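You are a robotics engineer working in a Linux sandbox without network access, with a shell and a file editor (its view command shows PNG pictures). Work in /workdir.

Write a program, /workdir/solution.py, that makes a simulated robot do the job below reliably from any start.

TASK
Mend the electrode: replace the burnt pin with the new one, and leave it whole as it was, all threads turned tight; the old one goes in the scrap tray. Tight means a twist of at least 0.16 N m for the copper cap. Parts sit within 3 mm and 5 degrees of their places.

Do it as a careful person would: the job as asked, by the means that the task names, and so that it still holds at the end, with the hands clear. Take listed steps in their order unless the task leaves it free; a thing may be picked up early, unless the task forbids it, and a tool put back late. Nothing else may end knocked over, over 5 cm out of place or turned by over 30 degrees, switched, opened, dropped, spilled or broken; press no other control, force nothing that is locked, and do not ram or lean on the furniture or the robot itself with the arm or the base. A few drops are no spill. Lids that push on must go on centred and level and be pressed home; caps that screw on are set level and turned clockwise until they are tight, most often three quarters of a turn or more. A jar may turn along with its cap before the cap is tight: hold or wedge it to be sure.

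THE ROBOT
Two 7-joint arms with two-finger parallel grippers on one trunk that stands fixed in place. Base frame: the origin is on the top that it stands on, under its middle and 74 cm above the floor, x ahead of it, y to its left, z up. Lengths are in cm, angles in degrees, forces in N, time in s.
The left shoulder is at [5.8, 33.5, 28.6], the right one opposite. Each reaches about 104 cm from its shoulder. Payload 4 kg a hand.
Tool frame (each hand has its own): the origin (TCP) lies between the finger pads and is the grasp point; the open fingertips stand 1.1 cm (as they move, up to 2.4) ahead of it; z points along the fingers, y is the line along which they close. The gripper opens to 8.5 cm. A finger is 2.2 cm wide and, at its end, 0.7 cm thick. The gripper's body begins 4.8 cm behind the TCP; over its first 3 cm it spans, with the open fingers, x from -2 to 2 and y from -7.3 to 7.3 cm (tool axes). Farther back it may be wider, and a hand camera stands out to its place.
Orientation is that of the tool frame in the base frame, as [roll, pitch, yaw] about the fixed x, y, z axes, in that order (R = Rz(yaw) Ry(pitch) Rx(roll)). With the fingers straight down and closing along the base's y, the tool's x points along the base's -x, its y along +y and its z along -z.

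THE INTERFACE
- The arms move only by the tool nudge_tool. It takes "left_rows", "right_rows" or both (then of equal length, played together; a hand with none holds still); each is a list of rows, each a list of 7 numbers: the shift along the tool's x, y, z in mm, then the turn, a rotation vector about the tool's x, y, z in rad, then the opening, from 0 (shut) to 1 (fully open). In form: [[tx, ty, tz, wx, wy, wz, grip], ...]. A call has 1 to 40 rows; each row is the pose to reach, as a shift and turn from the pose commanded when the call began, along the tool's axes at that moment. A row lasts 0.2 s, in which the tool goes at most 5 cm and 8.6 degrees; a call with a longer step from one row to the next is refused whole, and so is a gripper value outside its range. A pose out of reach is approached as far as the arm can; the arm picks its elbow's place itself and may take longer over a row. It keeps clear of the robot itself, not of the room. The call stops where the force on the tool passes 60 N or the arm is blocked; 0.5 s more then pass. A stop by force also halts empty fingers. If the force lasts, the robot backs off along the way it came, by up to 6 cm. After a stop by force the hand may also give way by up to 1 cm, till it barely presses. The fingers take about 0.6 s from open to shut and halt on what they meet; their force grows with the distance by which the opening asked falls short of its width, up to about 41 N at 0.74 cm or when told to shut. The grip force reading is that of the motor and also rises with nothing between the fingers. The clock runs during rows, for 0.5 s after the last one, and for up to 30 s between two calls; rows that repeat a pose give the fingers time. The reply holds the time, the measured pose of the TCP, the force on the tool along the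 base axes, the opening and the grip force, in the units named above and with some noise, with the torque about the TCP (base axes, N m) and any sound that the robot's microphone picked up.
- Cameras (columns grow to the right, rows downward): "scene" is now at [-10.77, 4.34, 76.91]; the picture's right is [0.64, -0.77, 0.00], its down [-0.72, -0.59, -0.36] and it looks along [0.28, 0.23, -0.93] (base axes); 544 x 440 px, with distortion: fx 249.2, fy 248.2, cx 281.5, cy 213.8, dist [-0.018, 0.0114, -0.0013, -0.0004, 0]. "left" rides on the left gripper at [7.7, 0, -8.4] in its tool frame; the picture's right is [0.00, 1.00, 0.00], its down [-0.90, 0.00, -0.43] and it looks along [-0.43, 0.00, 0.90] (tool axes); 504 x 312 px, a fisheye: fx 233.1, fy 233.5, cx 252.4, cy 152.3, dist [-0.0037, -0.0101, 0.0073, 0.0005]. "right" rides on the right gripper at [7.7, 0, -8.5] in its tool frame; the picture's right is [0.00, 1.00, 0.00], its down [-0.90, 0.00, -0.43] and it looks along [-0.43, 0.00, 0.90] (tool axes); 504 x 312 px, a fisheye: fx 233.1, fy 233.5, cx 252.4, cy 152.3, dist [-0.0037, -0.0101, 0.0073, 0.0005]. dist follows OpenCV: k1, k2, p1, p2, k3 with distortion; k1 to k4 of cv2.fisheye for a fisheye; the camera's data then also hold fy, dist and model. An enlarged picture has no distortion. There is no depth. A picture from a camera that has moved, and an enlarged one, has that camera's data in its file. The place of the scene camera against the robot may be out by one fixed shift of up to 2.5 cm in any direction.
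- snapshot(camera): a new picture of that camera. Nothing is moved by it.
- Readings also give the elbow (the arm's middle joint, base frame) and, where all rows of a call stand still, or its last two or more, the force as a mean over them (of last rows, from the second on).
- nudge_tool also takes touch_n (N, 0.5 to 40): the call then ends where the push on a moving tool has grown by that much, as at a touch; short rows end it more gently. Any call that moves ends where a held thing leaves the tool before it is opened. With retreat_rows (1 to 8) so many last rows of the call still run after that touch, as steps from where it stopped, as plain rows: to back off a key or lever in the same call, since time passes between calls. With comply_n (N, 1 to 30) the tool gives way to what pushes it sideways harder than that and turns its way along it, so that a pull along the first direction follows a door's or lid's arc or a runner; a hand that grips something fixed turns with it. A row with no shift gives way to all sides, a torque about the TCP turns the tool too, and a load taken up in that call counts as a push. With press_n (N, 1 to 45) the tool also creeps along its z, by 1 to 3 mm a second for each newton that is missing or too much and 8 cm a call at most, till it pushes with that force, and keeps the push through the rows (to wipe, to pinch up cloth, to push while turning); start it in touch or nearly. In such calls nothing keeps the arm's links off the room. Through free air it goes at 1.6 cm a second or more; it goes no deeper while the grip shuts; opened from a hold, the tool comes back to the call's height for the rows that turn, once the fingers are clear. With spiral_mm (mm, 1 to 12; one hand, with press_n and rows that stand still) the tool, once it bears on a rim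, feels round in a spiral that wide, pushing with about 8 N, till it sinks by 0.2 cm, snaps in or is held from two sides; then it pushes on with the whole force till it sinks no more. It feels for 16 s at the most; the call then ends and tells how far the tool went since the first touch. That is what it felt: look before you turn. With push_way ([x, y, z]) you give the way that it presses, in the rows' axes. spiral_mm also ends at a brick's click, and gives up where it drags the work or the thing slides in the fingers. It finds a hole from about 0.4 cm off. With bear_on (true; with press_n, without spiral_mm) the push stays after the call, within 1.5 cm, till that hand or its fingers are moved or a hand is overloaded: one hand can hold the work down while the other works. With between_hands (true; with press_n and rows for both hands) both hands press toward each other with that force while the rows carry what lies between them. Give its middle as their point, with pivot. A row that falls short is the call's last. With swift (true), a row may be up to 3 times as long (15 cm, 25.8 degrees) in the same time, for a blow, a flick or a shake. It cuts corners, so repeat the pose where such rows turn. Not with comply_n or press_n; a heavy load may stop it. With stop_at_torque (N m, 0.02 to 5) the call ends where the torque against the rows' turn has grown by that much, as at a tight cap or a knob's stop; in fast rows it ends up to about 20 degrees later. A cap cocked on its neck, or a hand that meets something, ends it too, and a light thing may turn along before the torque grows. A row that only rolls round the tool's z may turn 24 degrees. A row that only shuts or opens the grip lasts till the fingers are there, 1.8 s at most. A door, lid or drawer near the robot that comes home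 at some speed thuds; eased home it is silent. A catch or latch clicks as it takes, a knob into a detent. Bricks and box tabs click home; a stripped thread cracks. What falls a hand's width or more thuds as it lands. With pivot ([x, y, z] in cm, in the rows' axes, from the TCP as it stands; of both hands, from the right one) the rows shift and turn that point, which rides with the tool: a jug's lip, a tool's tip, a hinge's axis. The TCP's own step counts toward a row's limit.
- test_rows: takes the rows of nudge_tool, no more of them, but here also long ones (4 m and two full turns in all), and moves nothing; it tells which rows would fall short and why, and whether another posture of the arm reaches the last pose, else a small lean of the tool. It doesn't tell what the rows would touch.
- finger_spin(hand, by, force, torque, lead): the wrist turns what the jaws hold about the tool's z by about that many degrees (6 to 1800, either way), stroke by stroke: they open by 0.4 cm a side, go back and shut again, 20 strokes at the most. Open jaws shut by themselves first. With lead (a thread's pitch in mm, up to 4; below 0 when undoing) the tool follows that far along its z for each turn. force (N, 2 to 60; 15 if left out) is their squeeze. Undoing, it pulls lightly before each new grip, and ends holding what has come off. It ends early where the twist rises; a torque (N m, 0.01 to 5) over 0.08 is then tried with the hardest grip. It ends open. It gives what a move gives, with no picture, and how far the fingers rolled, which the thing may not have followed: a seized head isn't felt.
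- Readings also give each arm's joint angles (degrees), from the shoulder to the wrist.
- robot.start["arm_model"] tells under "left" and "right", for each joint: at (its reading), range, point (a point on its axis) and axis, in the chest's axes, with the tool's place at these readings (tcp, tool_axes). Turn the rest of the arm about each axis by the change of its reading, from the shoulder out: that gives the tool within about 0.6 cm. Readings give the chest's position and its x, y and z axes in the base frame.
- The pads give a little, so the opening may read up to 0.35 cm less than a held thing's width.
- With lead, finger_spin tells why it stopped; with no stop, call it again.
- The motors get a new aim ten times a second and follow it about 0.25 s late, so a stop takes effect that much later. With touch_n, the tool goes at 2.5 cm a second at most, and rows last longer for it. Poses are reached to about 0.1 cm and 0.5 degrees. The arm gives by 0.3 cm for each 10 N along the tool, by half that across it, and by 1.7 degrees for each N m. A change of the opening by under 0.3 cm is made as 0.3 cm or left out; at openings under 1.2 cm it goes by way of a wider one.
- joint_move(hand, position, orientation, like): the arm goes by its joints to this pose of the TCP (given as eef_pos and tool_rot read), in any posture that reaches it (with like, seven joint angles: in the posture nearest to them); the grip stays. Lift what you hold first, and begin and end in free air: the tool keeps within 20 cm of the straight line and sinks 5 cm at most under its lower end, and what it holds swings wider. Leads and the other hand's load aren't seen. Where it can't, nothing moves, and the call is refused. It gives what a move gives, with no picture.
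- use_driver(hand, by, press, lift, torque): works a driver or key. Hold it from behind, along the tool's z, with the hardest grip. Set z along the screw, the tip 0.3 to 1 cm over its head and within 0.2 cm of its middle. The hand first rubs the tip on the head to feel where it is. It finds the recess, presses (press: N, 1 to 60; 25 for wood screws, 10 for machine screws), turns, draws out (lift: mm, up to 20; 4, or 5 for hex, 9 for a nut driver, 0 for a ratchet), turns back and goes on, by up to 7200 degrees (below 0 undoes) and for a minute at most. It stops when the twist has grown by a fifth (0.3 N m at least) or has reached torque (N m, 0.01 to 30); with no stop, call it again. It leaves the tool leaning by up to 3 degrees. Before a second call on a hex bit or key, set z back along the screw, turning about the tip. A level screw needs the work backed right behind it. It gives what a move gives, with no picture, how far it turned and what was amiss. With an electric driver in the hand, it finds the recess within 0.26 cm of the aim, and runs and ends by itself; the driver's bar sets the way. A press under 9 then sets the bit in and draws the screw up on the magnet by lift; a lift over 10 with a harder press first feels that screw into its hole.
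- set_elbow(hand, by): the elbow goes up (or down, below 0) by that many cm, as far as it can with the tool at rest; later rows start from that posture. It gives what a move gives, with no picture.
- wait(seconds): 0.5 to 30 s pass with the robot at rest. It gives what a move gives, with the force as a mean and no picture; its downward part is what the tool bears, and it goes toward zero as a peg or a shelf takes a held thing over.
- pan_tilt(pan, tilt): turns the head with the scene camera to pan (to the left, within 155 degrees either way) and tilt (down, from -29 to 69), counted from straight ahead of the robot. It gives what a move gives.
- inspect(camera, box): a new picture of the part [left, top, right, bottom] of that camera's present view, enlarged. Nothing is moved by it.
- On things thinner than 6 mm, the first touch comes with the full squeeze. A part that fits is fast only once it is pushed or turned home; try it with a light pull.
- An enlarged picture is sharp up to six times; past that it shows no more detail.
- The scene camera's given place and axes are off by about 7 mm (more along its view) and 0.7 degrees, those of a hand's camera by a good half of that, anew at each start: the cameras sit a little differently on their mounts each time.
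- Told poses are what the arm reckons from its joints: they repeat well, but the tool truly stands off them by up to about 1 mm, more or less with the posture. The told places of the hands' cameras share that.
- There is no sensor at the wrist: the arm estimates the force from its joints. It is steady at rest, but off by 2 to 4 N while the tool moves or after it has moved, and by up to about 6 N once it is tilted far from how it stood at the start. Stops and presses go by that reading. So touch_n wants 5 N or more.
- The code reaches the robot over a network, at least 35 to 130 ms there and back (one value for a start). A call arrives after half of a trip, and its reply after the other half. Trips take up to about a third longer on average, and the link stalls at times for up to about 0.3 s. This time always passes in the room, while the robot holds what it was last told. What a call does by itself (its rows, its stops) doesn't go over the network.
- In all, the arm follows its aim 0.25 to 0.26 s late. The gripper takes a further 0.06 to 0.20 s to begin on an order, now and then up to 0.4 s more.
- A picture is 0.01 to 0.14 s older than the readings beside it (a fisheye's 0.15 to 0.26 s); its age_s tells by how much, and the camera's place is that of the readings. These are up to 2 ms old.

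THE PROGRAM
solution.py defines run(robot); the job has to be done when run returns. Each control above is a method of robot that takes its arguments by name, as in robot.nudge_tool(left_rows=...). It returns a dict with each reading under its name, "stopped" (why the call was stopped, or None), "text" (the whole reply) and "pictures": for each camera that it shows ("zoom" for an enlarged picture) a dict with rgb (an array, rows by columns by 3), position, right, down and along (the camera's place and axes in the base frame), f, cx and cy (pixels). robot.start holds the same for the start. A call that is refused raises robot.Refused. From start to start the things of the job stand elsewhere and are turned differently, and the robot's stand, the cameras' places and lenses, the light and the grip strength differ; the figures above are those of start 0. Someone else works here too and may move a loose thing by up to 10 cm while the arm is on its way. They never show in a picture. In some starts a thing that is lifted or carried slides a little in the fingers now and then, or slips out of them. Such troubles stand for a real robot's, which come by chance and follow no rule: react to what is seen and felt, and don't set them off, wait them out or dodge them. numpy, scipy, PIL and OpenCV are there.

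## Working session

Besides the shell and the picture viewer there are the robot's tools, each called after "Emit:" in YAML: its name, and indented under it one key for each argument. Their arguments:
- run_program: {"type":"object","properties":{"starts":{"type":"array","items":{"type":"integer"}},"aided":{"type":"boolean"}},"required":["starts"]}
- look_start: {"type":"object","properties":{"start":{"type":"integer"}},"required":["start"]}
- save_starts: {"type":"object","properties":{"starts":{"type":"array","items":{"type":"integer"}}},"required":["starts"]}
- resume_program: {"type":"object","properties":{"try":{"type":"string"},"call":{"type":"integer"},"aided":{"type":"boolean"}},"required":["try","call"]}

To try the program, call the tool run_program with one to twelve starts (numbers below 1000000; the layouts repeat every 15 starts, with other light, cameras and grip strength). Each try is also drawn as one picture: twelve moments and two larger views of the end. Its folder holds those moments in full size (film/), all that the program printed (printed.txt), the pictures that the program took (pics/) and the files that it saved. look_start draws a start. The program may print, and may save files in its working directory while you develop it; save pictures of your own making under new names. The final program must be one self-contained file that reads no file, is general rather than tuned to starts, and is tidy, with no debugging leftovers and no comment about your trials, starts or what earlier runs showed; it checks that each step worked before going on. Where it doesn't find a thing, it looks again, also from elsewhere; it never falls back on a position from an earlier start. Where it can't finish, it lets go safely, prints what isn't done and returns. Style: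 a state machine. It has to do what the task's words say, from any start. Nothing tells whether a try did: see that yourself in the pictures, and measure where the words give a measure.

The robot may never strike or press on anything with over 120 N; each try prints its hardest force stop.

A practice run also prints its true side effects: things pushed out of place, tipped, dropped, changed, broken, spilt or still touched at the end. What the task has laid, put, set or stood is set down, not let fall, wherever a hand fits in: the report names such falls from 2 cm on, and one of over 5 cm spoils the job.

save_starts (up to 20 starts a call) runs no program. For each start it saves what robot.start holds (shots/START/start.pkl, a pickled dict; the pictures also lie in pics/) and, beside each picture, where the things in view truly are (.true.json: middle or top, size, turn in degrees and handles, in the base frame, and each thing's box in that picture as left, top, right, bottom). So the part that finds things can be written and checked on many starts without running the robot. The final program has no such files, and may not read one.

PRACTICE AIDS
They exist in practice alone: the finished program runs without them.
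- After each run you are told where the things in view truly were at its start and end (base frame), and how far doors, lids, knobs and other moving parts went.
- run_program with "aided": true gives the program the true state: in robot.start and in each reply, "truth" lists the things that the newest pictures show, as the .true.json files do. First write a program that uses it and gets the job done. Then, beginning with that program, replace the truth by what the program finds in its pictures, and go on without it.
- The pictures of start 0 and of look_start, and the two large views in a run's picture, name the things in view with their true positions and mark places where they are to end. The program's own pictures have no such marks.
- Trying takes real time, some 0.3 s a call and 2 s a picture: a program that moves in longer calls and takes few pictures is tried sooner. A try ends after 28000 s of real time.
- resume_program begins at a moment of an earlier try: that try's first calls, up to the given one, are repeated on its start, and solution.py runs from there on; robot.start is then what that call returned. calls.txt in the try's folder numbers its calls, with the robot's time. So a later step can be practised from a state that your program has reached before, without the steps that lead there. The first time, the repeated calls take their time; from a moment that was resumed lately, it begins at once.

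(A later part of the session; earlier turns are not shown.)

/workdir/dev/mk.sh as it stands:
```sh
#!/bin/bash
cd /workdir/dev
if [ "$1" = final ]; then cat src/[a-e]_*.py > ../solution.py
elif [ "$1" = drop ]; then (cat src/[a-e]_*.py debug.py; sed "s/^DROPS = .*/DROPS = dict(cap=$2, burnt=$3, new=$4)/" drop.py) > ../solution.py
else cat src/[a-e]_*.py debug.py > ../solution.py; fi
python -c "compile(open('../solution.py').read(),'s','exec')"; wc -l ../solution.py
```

View /workdir/runs/052_start309/film.png

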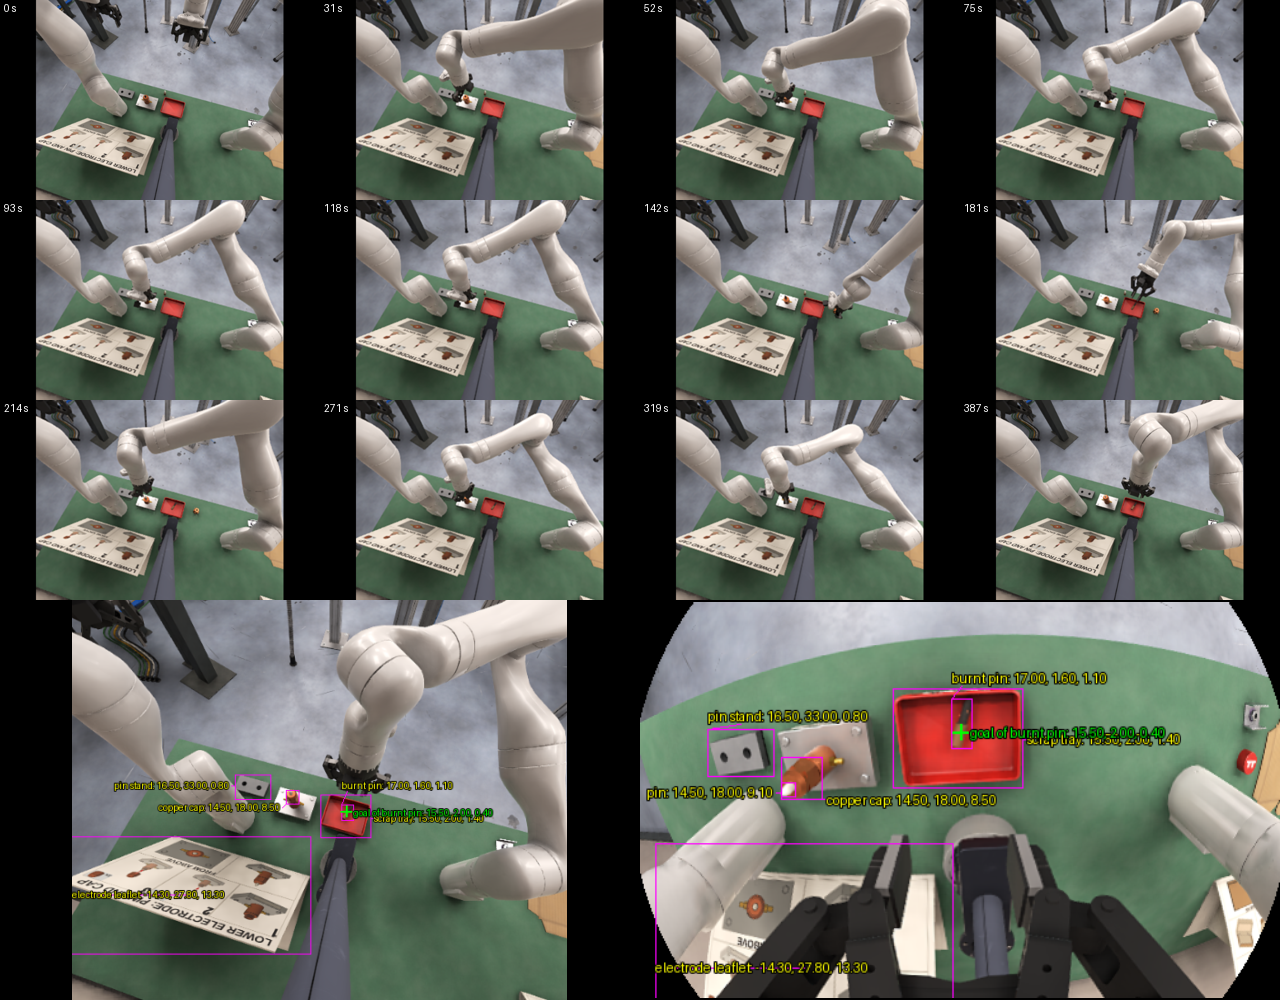

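Emit:
run_program:
  starts: [71412,71413,71414,71415,71416,71417,71418,71419,71420,71421,71422,71423]

```text
start 71412: the program ran to its end; ended at 394 s after 272 calls; force stops 0; side effects: none; picture: runs/053_start71412/film.png
truly, at the start (base frame, cm): pin middle [23.1, 13.6, 2.8], turned 136.0 degrees; copper cap middle [14.5, 18.0, 8.5], turned 90.0 degrees; burnt pin middle [14.5, 18.0, 9.1], turned 90.0 degrees; scrap top [15.5, 2.0, 0.4], turned 90.0 degrees; scrap tray middle [15.5, 2.0, 1.4], turned 90.0 degrees; pin stand middle [16.5, 33.0, 0.8], turned 90.0 degrees
truly, at the end (base frame, cm): pin middle [14.5, 18.0, 9.1], turned 136.0 degrees; copper cap middle [14.5, 18.0, 8.5], turned 30.0 degrees; burnt pin middle [16.8, 1.6, 1.1], turned 71.0 degrees; scrap top [15.5, 2.0, 0.4], turned 90.0 degrees; scrap tray middle [15.5, 2.0, 1.4], turned 90.0 degrees; pin stand middle [16.5, 33.0, 0.8], turned 90.0 degrees; electrode leaflet middle [-12.5, 27.0, 13.3], turned 90.0 degrees
truly, parts that move: sample box lid flap turns from 90 (shut) to 0 (open) degrees: 0 at the start, 0 to 0 on the way, 0 at the end
take_cap: the copper cap is no longer where it was
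Done: the new pin is in, the cap is tight and the burnt pin lies in the scrap tray.

start 71413: the program ran to its end; ended at 392 s after 266 calls; force stops 0; side effects: none; picture: runs/053_start71413/film.png
truly, at the start (base frame, cm): pin middle [2.7, 10.7, 2.8], turned -106.0 degrees; copper cap middle [14.5, -2.0, 8.5], turned 90.0 degrees; burnt pin middle [14.5, -2.0, 9.1], turned 90.0 degrees; scrap top [15.5, -18.0, 0.4], turned 90.0 degrees; pin stand middle [16.5, 13.0, 0.8], turned 90.0 degrees
truly, at the end (base frame, cm): pin middle [14.5, -2.0, 9.1], turned -146.0 degrees; copper cap middle [14.5, -2.0, 8.5], turned -150.0 degrees; burnt pin middle [16.2, -17.2, 1.1], turned -29.0 degrees; scrap top [15.5, -18.0, 0.4], turned 90.0 degrees; scrap tray middle [15.5, -18.0, 1.4], turned 90.0 degrees; welded offcut middle [19.5, -66.0, 1.1], turned 96.0 degrees; red puck middle [11.5, -66.0, 1.0], turned 90.0 degrees; pin stand middle [16.5, 13.0, 0.8], turned 90.0 degrees; sample box right lid wing middle [19.8, -80.9, 0.2], turned to 0.0 degrees (shut 90.0, open 0.0); sample box lid flap middle [10.5, -74.3, 0.2], turned to 0.0 degrees (shut 90.0, open 0.0); sample box lid middle [10.5, -81.1, 0.2], turned to -0.0 degrees (shut 90.0, open 0.0); sample box right back ear middle [20.7, -88.5, 0.2], turned to 0.0 degrees (shut 90.0, open 0.0); electrode leaflet middle [-20.5, 3.2, 13.3], turned 101.0 degrees
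truly, parts that move: sample box right lid wing turns from 90 (shut) to 0 (open) degrees: 0 at the start, 0 to 0 on the way, 0 at the end; sample box lid flap turns from 90 (shut) to 0 (open) degrees: 0 at the start, 0 to 0 on the way, 0 at the end; sample box lid turns from 90 (shut) to 0 (open) degrees: -0 at the start, -0 to -0 on the way, -0 at the end; sample box right back ear turns from 90 (shut) to 0 (open) degrees: 0 at the start, 0 to 0 on the way, 0 at the end
Done: the new pin is in, the cap is tight and the burnt pin lies in the scrap tray.

start 71414: the program ran to its end; ended at 385 s after 262 calls; force stops 0; side effects: none; picture: runs/053_start71414/film.png
truly, at the start (base frame, cm): pin middle [23.7, 1.1, 2.8], turned 21.0 degrees; copper cap middle [14.5, 3.0, 8.5], turned 90.0 degrees; burnt pin middle [14.5, 3.0, 9.1], turned 90.0 degrees; scrap top [15.5, -13.0, 0.4], turned 90.0 degrees; pin stand middle [16.5, 18.0, 0.8], turned 90.0 degrees; scrap tray middle [15.5, -13.0, 1.4], turned 90.0 degrees
truly, at the end (base frame, cm): pin middle [14.5, 3.0, 9.1], turned 20.0 degrees; copper cap middle [14.5, 3.0, 8.5], turned 90.0 degrees; burnt pin middle [16.5, -11.9, 1.1], turned -48.0 degrees; scrap top [15.5, -13.0, 0.4], turned 90.0 degrees; scrap tray middle [15.5, -13.0, 1.4], turned 90.0 degrees; welded offcut middle [19.5, -61.0, 1.1], turned 96.0 degrees; red puck middle [11.5, -61.0, 1.0], turned 90.0 degrees; sample box right lid wing middle [19.8, -75.9, 0.2], turned to 0.0 degrees (shut 90.0, open 0.0); pin stand middle [16.5, 18.0, 0.8], turned 90.0 degrees; electrode leaflet middle [-19.0, -1.5, 13.3], turned 94.0 degrees; sample box lid flap middle [10.5, -69.3, 0.2], turned to 0.0 degrees (shut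 90.0, open 0.0); sample box right back ear middle [20.7, -83.5, 0.2], turned to 0.0 degrees (shut 90.0, open 0.0); sample box lid middle [10.5, -76.1, 0.2], turned to -0.0 degrees (shut 90.0, open 0.0); sample box back wall middle [10.5, -83.4, 0.2], turned to -0.0 degrees (shut 90.0, open 0.0)
truly, parts that move: sample box right lid wing turns from 90 (shut) to 0 (open) degrees: 0 at the start, 0 to 0 on the way, 0 at the end; sample box lid flap turns from 90 (shut) to 0 (open) degrees: 0 at the start, 0 to 0 on the way, 0 at the end; sample box right back ear turns from 90 (shut) to 0 (open) degrees: 0 at the start, 0 to 0 on the way, 0 at the end; sample box lid turns from 90 (shut) to 0 (open) degrees: -0 at the start, -0 to -0 on the way, -0 at the end; sample box back wall turns from 90 (shut) to 0 (open) degrees: -0 at the start, -0 to -0 on the way, -0 at the end
Done: the new pin is in, the cap is tight and the burnt pin lies in the scrap tray.

start 71415: the program ran to its end; ended at 418 s after 293 calls; force stops 0; side effects: none; picture: runs/053_start71415/film.png
truly, at the start (base frame, cm): pin middle [14.7, 25.6, 2.8], turned -63.0 degrees; copper cap middle [19.5, 23.0, 8.5], turned 90.0 degrees; burnt pin middle [19.5, 23.0, 9.1], turned 90.0 degrees; scrap top [20.5, 7.0, 0.4], turned 90.0 degrees; scrap tray middle [20.5, 7.0, 1.4], turned 90.0 degrees; pin stand middle [21.5, 38.0, 0.8], turned 90.0 degrees
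truly, at the end (base frame, cm): pin middle [19.5, 23.0, 9.1], turned -20.0 degrees; copper cap middle [19.5, 23.0, 8.5], turned -30.0 degrees; burnt pin middle [21.5, 6.4, 1.1], turned 51.0 degrees; scrap top [20.5, 7.0, 0.4], turned 90.0 degrees; scrap tray middle [20.5, 7.0, 1.4], turned 90.0 degrees; pin stand middle [21.5, 38.0, 0.8], turned 90.0 degrees; electrode leaflet middle [-10.2, 28.2, 13.3], turned 89.0 degrees
take_cap: the copper cap is no longer where it was
Done: the new pin is in, the cap is tight and the burnt pin lies in the scrap tray.

start 71416: the program ran to its end; ended at 366 s after 259 calls; force stops 0; side effects: none; picture: runs/053_start71416/film.png
truly, at the start (base frame, cm): pin middle [18.5, 1.3, 2.8], turned -58.0 degrees; copper cap middle [14.5, 8.0, 8.5], turned 90.0 degrees; burnt pin middle [14.5, 8.0, 9.1], turned 90.0 degrees; scrap top [15.5, -8.0, 0.4], turned 90.0 degrees; scrap tray middle [15.5, -8.0, 1.4], turned 90.0 degrees; pin stand middle [16.5, 23.0, 0.8], turned 90.0 degrees
truly, at the end (base frame, cm): pin middle [14.5, 8.0, 9.1], turned -58.0 degrees; copper cap middle [14.5, 8.0, 8.5], turned 90.0 degrees; burnt pin middle [16.5, -7.9, 1.1], turned 71.0 degrees; scrap top [15.5, -8.0, 0.4], turned 90.0 degrees; scrap tray middle [15.5, -8.0, 1.4], turned 90.0 degrees; pin stand middle [16.5, 23.0, 0.8], turned 90.0 degrees; electrode leaflet middle [-21.8, 4.2, 13.3], turned 99.0 degrees
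Done: the new pin is in, the cap is tight and the burnt pin lies in the scrap tray.

start 71417: the program ran to its end; ended at 378 s after 262 calls; force stops 0; side effects: none; picture: runs/053_start71417/film.png
truly, at the start (base frame, cm): pin middle [19.6, 3.3, 2.8], turned -126.0 degrees; copper cap middle [14.5, 8.0, 8.5], turned 90.0 degrees; burnt pin middle [14.5, 8.0, 9.1], turned 90.0 degrees; scrap top [15.5, -8.0, 0.4], turned 90.0 degrees; scrap tray middle [15.5, -8.0, 1.4], turned 90.0 degrees
truly, at the end (base frame, cm): pin middle [14.5, 8.0, 9.1], turned 154.0 degrees; copper cap middle [14.5, 8.0, 8.5], turned 90.0 degrees; burnt pin middle [16.2, -8.2, 1.1], turned 71.0 degrees; scrap top [15.5, -8.0, 0.4], turned 90.0 degrees; scrap tray middle [15.5, -8.0, 1.4], turned 90.0 degrees; pin stand middle [16.5, 23.0, 0.8], turned 90.0 degrees; electrode leaflet middle [-22.1, 11.3, 13.3], turned 84.0 degrees
Done: the new pin is in, the cap is tight and the burnt pin lies in the scrap tray.

start 71418: the program ran to its end; ended at 370 s after 257 calls; force stops 0; side effects: none; picture: runs/053_start71418/film.png
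truly, at the start (base frame, cm): pin middle [23.6, 20.3, 2.8], turned 145.0 degrees; copper cap middle [14.5, 8.0, 8.5], turned 90.0 degrees; burnt pin middle [14.5, 8.0, 9.1], turned 90.0 degrees; scrap top [15.5, -8.0, 0.4], turned 90.0 degrees; scrap tray middle [15.5, -8.0, 1.4], turned 90.0 degrees
truly, at the end (base frame, cm): pin middle [14.5, 8.0, 9.1], turned 145.0 degrees; copper cap middle [14.5, 8.0, 8.5], turned 90.0 degrees; burnt pin middle [16.2, -8.0, 1.1], turned 71.0 degrees; scrap top [15.5, -8.0, 0.4], turned 90.0 degrees; scrap tray middle [15.5, -8.0, 1.4], turned 90.0 degrees; pin stand middle [16.5, 23.0, 0.8], turned 90.0 degrees; electrode leaflet middle [-18.9, 8.5, 13.3], turned 97.0 degrees
Done: the new pin is in, the cap is tight and the burnt pin lies in the scrap tray.

start 71419: the program ran to its end; ended at 372 s after 259 calls; force stops 0; side effects: none; picture: runs/053_start71419/film.png
truly, at the start (base frame, cm): pin middle [22.0, 20.7, 2.8], turned -50.0 degrees; copper cap middle [14.5, 18.0, 8.5], turned 90.0 degrees; burnt pin middle [14.5, 18.0, 9.1], turned 90.0 degrees; scrap top [15.5, 2.0, 0.4], turned 90.0 degrees; scrap tray middle [15.5, 2.0, 1.4], turned 90.0 degrees
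truly, at the end (base frame, cm): pin middle [14.5, 18.0, 9.1], turned -50.0 degrees; copper cap middle [14.5, 18.0, 8.5], turned 150.0 degrees; burnt pin middle [17.1, 1.5, 1.1], turned 70.0 degrees; scrap top [15.5, 2.0, 0.4], turned 90.0 degrees; scrap tray middle [15.5, 2.0, 1.4], turned 90.0 degrees; pin stand middle [16.5, 33.0, 0.8], turned 90.0 degrees; electrode leaflet middle [-15.8, 26.8, 13.3], turned 85.0 degrees
truly, parts that move: sample box lid flap turns from 90 (shut) to 0 (open) degrees: 0 at the start, 0 to 0 on the way, 0 at the end
Done: the new pin is in, the cap is tight and the burnt pin lies in the scrap tray.

start 71420: the program ran to its end; ended at 386 s after 258 calls; force stops 0; side effects: none; picture: runs/053_start71420/film.png
truly, at the start (base frame, cm): pin middle [14.4, 17.8, 2.8], turned -66.0 degrees; copper cap middle [19.5, 23.0, 8.5], turned 90.0 degrees; burnt pin middle [19.5, 23.0, 9.1], turned 90.0 degrees; scrap top [20.5, 7.0, 0.4], turned 90.0 degrees; scrap tray middle [20.5, 7.0, 1.4], turned 90.0 degrees; pin stand middle [21.5, 38.0, 0.8], turned 90.0 degrees
truly, at the end (base frame, cm): pin middle [19.5, 23.0, 9.1], turned -146.0 degrees; copper cap middle [19.5, 23.0, 8.5], turned -30.0 degrees; burnt pin middle [21.8, 6.4, 1.1], turned -130.0 degrees; scrap top [20.5, 7.0, 0.4], turned 90.0 degrees; scrap tray middle [20.5, 7.0, 1.4], turned 90.0 degrees; pin stand middle [21.5, 38.0, 0.8], turned 90.0 degrees
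Done: the new pin is in, the cap is tight and the burnt pin lies in the scrap tray.

start 71421: the program ran to its end; ended at 405 s after 279 calls; force stops 0; side effects: none; picture: runs/053_start71421/film.png
truly, at the start (base frame, cm): pin middle [8.8, 20.4, 2.8], turned 164.0 degrees; copper cap middle [14.5, 18.0, 8.5], turned 90.0 degrees; burnt pin middle [14.5, 18.0, 9.1], turned 90.0 degrees; scrap top [15.5, 2.0, 0.4], turned 90.0 degrees; scrap tray middle [15.5, 2.0, 1.4], turned 90.0 degrees
truly, at the end (base frame, cm): pin middle [14.5, 18.0, 9.1], turned 103.0 degrees; copper cap middle [14.5, 18.0, 8.5], turned -151.0 degrees; burnt pin middle [16.3, 1.8, 1.1], turned 71.0 degrees; scrap top [15.5, 2.0, 0.4], turned 90.0 degrees; scrap tray middle [15.5, 2.0, 1.4], turned 90.0 degrees; pin stand middle [16.5, 33.0, 0.8], turned 90.0 degrees; electrode leaflet middle [-14.4, 29.2, 13.3], turned 100.0 degrees
truly, parts that move: sample box lid flap turns from 90 (shut) to 0 (open) degrees: 0 at the start, 0 to 0 on the way, 0 at the end
take_cap: the copper cap is no longer where it was
Done: the new pin is in, the cap is tight and the burnt pin lies in the scrap tray.

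start 71422: the program ran to its end; ended at 390 s after 272 calls; force stops 0; side effects: none; picture: runs/053_start71422/film.png
truly, at the start (base frame, cm): pin middle [22.3, 24.8, 2.8], turned 105.0 degrees; copper cap middle [14.5, 18.0, 8.5], turned 90.0 degrees; burnt pin middle [14.5, 18.0, 9.1], turned 90.0 degrees; scrap top [15.5, 2.0, 0.4], turned 90.0 degrees
truly, at the end (base frame, cm): pin middle [14.5, 18.0, 9.1], turned 109.0 degrees; copper cap middle [14.5, 18.0, 8.5], turned 30.0 degrees; burnt pin middle [16.6, 1.8, 1.1], turned 71.0 degrees; scrap top [15.5, 2.0, 0.4], turned 90.0 degrees; scrap tray middle [15.5, 2.0, 1.4], turned 90.0 degrees; pin stand middle [16.5, 33.0, 0.8], turned 90.0 degrees; electrode leaflet middle [-21.8, 12.9, 13.3], turned 105.0 degrees
truly, parts that move: sample box lid flap turns from 90 (shut) to 0 (open) degrees: 0 at the start, 0 to 0 on the way, 0 at the end
take_cap: the copper cap slipped out of the fingers
Done: the new pin is in, the cap is tight and the burnt pin lies in the scrap tray.

start 71423: the program ran to its end; ended at 377 s after 265 calls; force stops 0; side effects: none; picture: runs/053_start71423/film.png
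truly, at the start (base frame, cm): pin middle [9.3, 17.4, 2.8], turned 62.0 degrees; copper cap middle [14.5, 18.0, 8.5], turned 90.0 degrees; burnt pin middle [14.5, 18.0, 9.1], turned 90.0 degrees; scrap top [15.5, 2.0, 0.4], turned 90.0 degrees; scrap tray middle [15.5, 2.0, 1.4], turned 90.0 degrees; pin stand middle [16.5, 33.0, 0.8], turned 90.0 degrees
truly, at the end (base frame, cm): pin middle [14.5, 18.0, 9.1], turned 3.0 degrees; copper cap middle [14.5, 18.0, 8.5], turned 150.0 degrees; burnt pin middle [17.0, 1.8, 1.1], turned 71.0 degrees; scrap top [15.5, 2.0, 0.4], turned 90.0 degrees; scrap tray middle [15.5, 2.0, 1.4], turned 90.0 degrees; pin stand middle [16.5, 33.0, 0.8], turned 90.0 degrees; electrode leaflet middle [-15.7, 28.9, 13.3], turned 100.0 degrees
truly, parts that move: sample box lid flap turns from 90 (shut) to 0 (open) degrees: 0 at the start, 0 to 0 on the way, 0 at the end
Done: the new pin is in, the cap is tight and the burnt pin lies in the scrap tray.
```

```bash
cd /workdir/runs && ls 052_start309; head -c 1500 052_start309/calls.txt; echo; grep -n -i "left the tool\|wait" 052_start309/calls.txt 053_start71422/calls.txt | cut -c1-300; tail -32 052_start309/calls.txt | cut -c1-220; ls /workdir/dev
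```

```text
calls.txt
film
film.png
pics
printed.txt
solution.py
1 8.9 s joint_move
2 19.2 s joint_move
3 20.4 s nudge_tool
4 20.5 s inspect
5 20.6 s inspect
6 21.1 s test_rows
7 22.9 s nudge_tool
8 23.0 s snapshot
9 23.2 s inspect
10 23.8 s test_rows
11 26.2 s nudge_tool
12 26.2 s inspect
13 26.8 s snapshot
14 26.9 s test_rows
15 31.1 s nudge_tool
16 31.2 s inspect
17 31.9 s snapshot
18 32.1 s inspect
19 32.6 s test_rows
20 36.8 s nudge_tool
21 36.9 s inspect
22 37.5 s snapshot
23 37.8 s test_rows
24 37.9 s test_rows
25 39.0 s nudge_tool
26 39.1 s snapshot
27 39.2 s inspect
28 41.5 s nudge_tool
29 41.7 s test_rows
30 46.2 s nudge_tool
31 47.8 s nudge_tool
32 51.6 s nudge_tool
33 53.0 s nudge_tool
34 55.3 s nudge_tool
35 56.5 s nudge_tool
36 57.3 s nudge_tool
37 58.6 s nudge_tool
38 60.6 s nudge_tool
39 62.2 s nudge_tool
40 64.2 s nudge_tool
41 65.3 s nudge_tool
42 66.1 s nudge_tool
43 67.5 s nudge_tool
44 69.5 s nudge_tool
45 71.1 s nudge_tool
46 73.0 s nudge_tool
47 74.2 s nudge_tool
48 75.0 s nudge_tool
49 76.4 s nudge_tool
50 78.4 s nudge_tool
51 79.8 s nudge_tool
52 81.7 s nudge_tool
53 82.9 s nudge_tool
54 83.7 s nudge_tool
55 85.1 s nudge_tool
56 87.2 s nudge_tool
57 88.8 s nudge_tool
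58 90.7 s nudge_tool
59 91.9 s nudge_tool
60 92.7 s nudge_tool
61 94.1 s nudge_tool
62 96.0 s nudge_tool
63 97.6 s nudge_tool
64 99.6 s nudge_tool
65 100.8 s nudge_tool
66 101.5 s nudge_tool
67 102.9 s nudge_tool
68 104.9 s nudge_tool
69 106.3 s nudge_tool
70 108.2 s nudge_tool
71 109.4 s nudge_tool
72 110.2 s nudge_tool
73 111.8 s nudge_tool
74 113.8 
052_start309/calls.txt:169:169 239.6 s wait
053_start71422/calls.txt:166:166 234.7 s wait
236 343.8 s nudge_tool
237 344.6 s nudge_tool
238 346.6 s nudge_tool
239 349.3 s nudge_tool
240 350.9 s nudge_tool
241 351.7 s nudge_tool
242 354.6 s nudge_tool
243 355.4 s nudge_tool
244 357.0 s nudge_tool
245 359.7 s nudge_tool
246 361.3 s nudge_tool
247 362.1 s nudge_tool
248 365.1 s nudge_tool
249 365.9 s nudge_tool
250 367.3 s nudge_tool
251 369.9 s nudge_tool
252 371.5 s nudge_tool
253 372.3 s nudge_tool
254 375.7 s nudge_tool
255 376.7 s nudge_tool
256 378.1 s nudge_tool
257 380.2 s nudge_tool
258 380.3 s test_rows
259 380.4 s test_rows
260 381.8 s nudge_tool
261 381.9 s snapshot
262 382.0 s inspect
263 382.8 s test_rows
264 385.2 s nudge_tool
265 385.2 s snapshot
266 385.5 s test_rows
267 387.1 s nudge_tool
aided1.py
bak
cock.py
data.py
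debug.py
dl.sh
drop.py
ed.py
intray.pkl
intray.py
jm.py
lg.sh
lib0.py
lib1.py
mk.sh
mont.py
names.py
off.py
res.py
slides.py
src
stats.py
sweep.py
t1.py
t10.py
t11.py
t2.py
t3.py
t4.py
t5.py
t6.py
t7.py
t8.py
t9.py
tight.py
twist.py
```

View /workdir/runs/053_start71422/film.png

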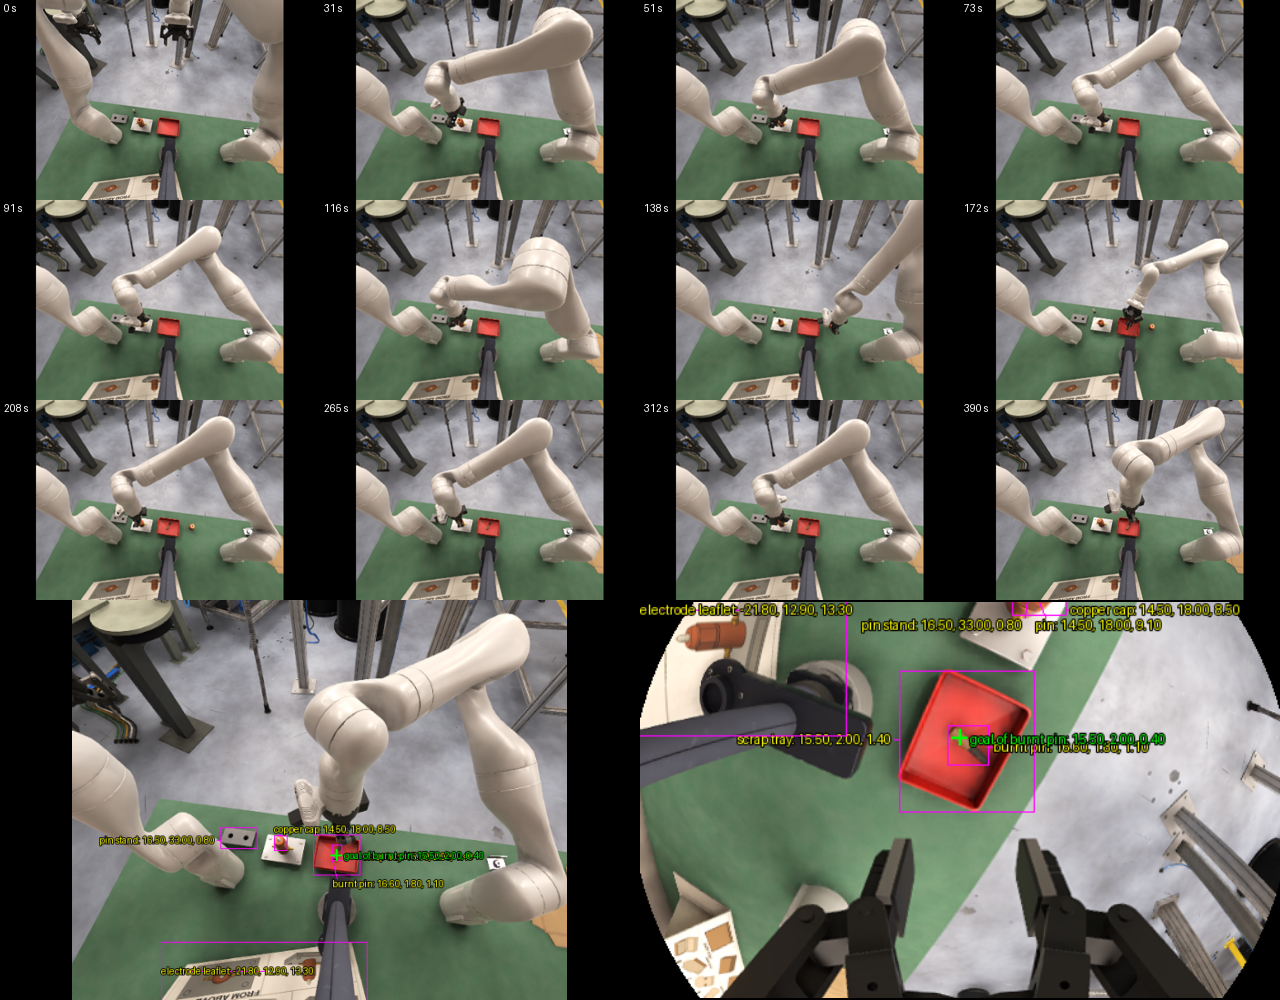

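```bash
cd /workdir/dev && cat tight.py; tail -2 ../runs/053_start71422/calls.txt; ls ../runs/052_start309/pics | tail -22; ls ../runs/053_start71422/pics | tail -22
```

```text
import re,glob,sys
for f in sorted(glob.glob(sys.argv[1])):
    t=open(f).read()
    if 'STATE tighten' not in t: continue
    t=t[t.rindex('STATE tighten'):]
    rows=re.findall(r'az(-?[\d.]+) ln\S+ F\[[^\]]*\] Tz(-?[\d.]+) w([\d.]+) gf(\d+)',t)
    i=max(k for k,r in enumerate(rows) if float(r[2])<3.6)
    print(f[5:17],' | '.join('az%s T%s w%s g%s'%r for r in rows[i-3:i+2]))
271 388.9 s test_rows
272 390.4 s nudge_tool
202_right.json
202_right.png
203_zoom.json
203_zoom.png
208_zoom.json
208_zoom.png
211_zoom.json
211_zoom.png
215_zoom.json
215_zoom.png
219_zoom.json
219_zoom.png
229_right.json
229_right.png
230_zoom.json
230_zoom.png
299_right.json
299_right.png
300_zoom.json
300_zoom.png
303_right.json
303_right.png
205_zoom.json
205_zoom.png
209_zoom.json
209_zoom.png
212_zoom.json
212_zoom.png
216_zoom.json
216_zoom.png
221_zoom.json
221_zoom.png
223_zoom.json
223_zoom.png
229_right.json
229_right.png
230_zoom.json
230_zoom.png
304_right.json
304_right.png
305_zoom.json
305_zoom.png
308_right.json
308_right.png
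```

```bash
cd /workdir/dev && cat twist.py; echo ------; cat res.py
```

```text
import numpy as np
def run(robot):
    s=robot.start
    def mv(rot=0,g=0.0,n=3):
        return robot.nudge_tool(right_rows=[[0,0,0,0,0,np.radians(rot),g]]*n)
    def show(r): print('%.1f:%.2f/%.2f'%((r['right_tool_rot'][2]+30)%60-30,r['right_torque'][2],r['right_grip_width']),end=' ')
    show(s); print(s['right_eef_pos'])
    y=(s['right_tool_rot'][2]+30)%60-30
    show(mv(rot=y+3,g=0.53)); show(mv()); print()
    for k in range(8): show(mv(rot=0.5))
    print()
    show(mv(g=0.53))
------

# ---- development only: start in mid-job
def _survey(self):
    self.arm=self.worker=self.arms[0]; self.arm.calibrate()
    self.place_electrode(Pose([14.5,8,0])); self.cap_yaw=0.0
    self.cap.pose=None; self.cap.lost_at=np.array([14.5,8,17.])
    self.glance(); self.find_tray(); self.find(self.new)
    return 'unscrew'
Job.survey=_survey
_run2=run
def run(robot):
    s=dict(robot.start); s['pictures']={k:robot.snapshot(camera=k)['pictures'][k] for k in('left','right')}
    class R:
        start=s
        def __getattr__(self,n): return getattr(robot,n)
    _run2(R())
```

```bash
cd /workdir && tail -18 runs/053_start71422/calls.txt; cmp solution.py dev/bak/final_v7.py && cp dev/twist.py solution.py
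```

```text
255 373.0 s nudge_tool
256 374.4 s nudge_tool
257 377.0 s nudge_tool
258 378.4 s nudge_tool
259 379.2 s nudge_tool
260 380.1 s nudge_tool
261 381.7 s nudge_tool
262 383.9 s nudge_tool
263 384.0 s test_rows
264 384.0 s test_rows
265 385.4 s nudge_tool
266 385.5 s snapshot
267 385.6 s inspect
268 386.2 s test_rows
269 388.6 s nudge_tool
270 388.7 s snapshot
271 388.9 s test_rows
272 390.4 s nudge_tool
```

Emit:
resume_program:
  try: "052_start309"
  call: 256

```text
start 309: the program ran to its end; ended at 392 s after 11 calls; force stops 0; side effects: none; picture: runs/054_start309/film.png
truly, at the start (base frame, cm): pin middle [23.1, 9.2, 2.8], turned -101.0 degrees; copper cap middle [14.5, 18.0, 8.5], turned 90.0 degrees; burnt pin middle [14.5, 18.0, 9.1], turned 90.0 degrees; scrap top [15.5, 2.0, 0.4], turned 90.0 degrees; scrap tray middle [15.5, 2.0, 1.4], turned 90.0 degrees; pin stand middle [16.5, 33.0, 0.8], turned 90.0 degrees
truly, at the end (base frame, cm): pin middle [14.5, 18.0, 9.1], turned -81.0 degrees; copper cap middle [14.5, 18.0, 8.5], turned 30.0 degrees; burnt pin middle [17.0, 1.6, 1.1], turned 71.0 degrees; scrap top [15.5, 2.0, 0.4], turned 90.0 degrees; pin stand middle [16.5, 33.0, 0.8], turned 90.0 degrees; scrap tray middle [15.5, 2.0, 1.4], turned 90.0 degrees; electrode leaflet middle [-14.3, 27.8, 13.3], turned 91.0 degrees
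truly, parts that move: sample box lid flap turns from 90 (shut) to 0 (open) degrees: 0 at the start, 0 to 0 on the way, 0 at the end
-3.3:-0.08/4.53 [14.42, 17.99, 9.57]
-2.8:-0.09/4.53 -2.4:0.18/3.05 
-2.5:0.51/3.05 -2.5:0.90/3.05 -2.8:0.99/3.08 -3.1:0.95/3.08 -3.6:0.93/3.08 -4.1:0.92/3.12 -4.5:0.99/3.12 -5.6:0.89/3.15 
-7.1:-0.11/4.47
```

Emit:
resume_program:
  try: "053_start71422"
  call: 261

```text
start 71422: the program ran to its end; ended at 395 s after 11 calls; force stops 0; side effects: none; picture: runs/055_start71422/film.png
truly, at the start (base frame, cm): pin middle [22.3, 24.8, 2.8], turned 105.0 degrees; copper cap middle [14.5, 18.0, 8.5], turned 90.0 degrees; burnt pin middle [14.5, 18.0, 9.1], turned 90.0 degrees; scrap top [15.5, 2.0, 0.4], turned 90.0 degrees
truly, at the end (base frame, cm): pin middle [14.5, 18.0, 9.1], turned 109.0 degrees; copper cap middle [14.5, 18.0, 8.5], turned 30.0 degrees; burnt pin middle [16.6, 1.8, 1.1], turned 71.0 degrees; scrap top [15.5, 2.0, 0.4], turned 90.0 degrees; pin stand middle [16.5, 33.0, 0.8], turned 90.0 degrees; scrap tray middle [15.5, 2.0, 1.4], turned 90.0 degrees; electrode leaflet middle [-21.8, 12.9, 13.3], turned 105.0 degrees
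truly, parts that move: sample box lid flap turns from 90 (shut) to 0 (open) degrees: 0 at the start, 0 to 0 on the way, 0 at the end
-4.9:-0.07/4.60 [14.53, 18.02, 9.46]
-3.4:0.00/4.60 -2.5:0.29/3.04 
-2.5:0.53/3.04 -2.5:0.84/3.04 -2.8:1.02/3.08 -3.5:1.01/3.08 -3.7:1.01/3.08 -4.4:0.99/3.12 -4.8:0.98/3.12 -5.7:0.79/3.16 
-7.3:-0.01/4.49
```

```bash
cd /workdir && bash dev/mk.sh final && cmp solution.py dev/bak/final_v7.py && cmp solution.py runs/053_start71422/solution.py && echo same; grep -n -i "truth\|open(\|pickle\|debug\|imwrite\|\.save\|trial\|start [0-9]" solution.py; grep -n "print(" solution.py; grep -n "#" solution.py
```

```text
1731 ../solution.py
same
1686:        print("Done: the new pin is in, the cap is tight and the burnt pin lies in the scrap tray.")
1709:                print(f"While stopping: {trouble}")
1714:        print("Not finished: " + "; ".join(step for step, done in steps.items() if not done) + ".")
1730:            print(f"{state}: {trouble}")
19:# ------------------------------------------------------------------------------------- geometry
118:# --------------------------------------------------------------------------------------- shapes
242:# ------------------------------------------------------------------------------------- pictures
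437:# ---------------------------------------------------------------------------------------- bench
738:# ------------------------------------------------------------------------------------------ arm
975:# ------------------------------------------------------------------------- looking and handling
977:# One way to do a step.  make() gives the tool's pose from what is known by then.  The hand needs
978:# room there at that opening, comes down from rise cm higher, and must manage the poses in then.
983:AS_IT_LAY = 16.0  # the cost of putting a fallen part down no better than it was
1035:    # Planning
1130:    # Looking
1242:    # Picking up
1332:    # Putting down
1397:# ---------------------------------------------------------------------------- the state machine
```

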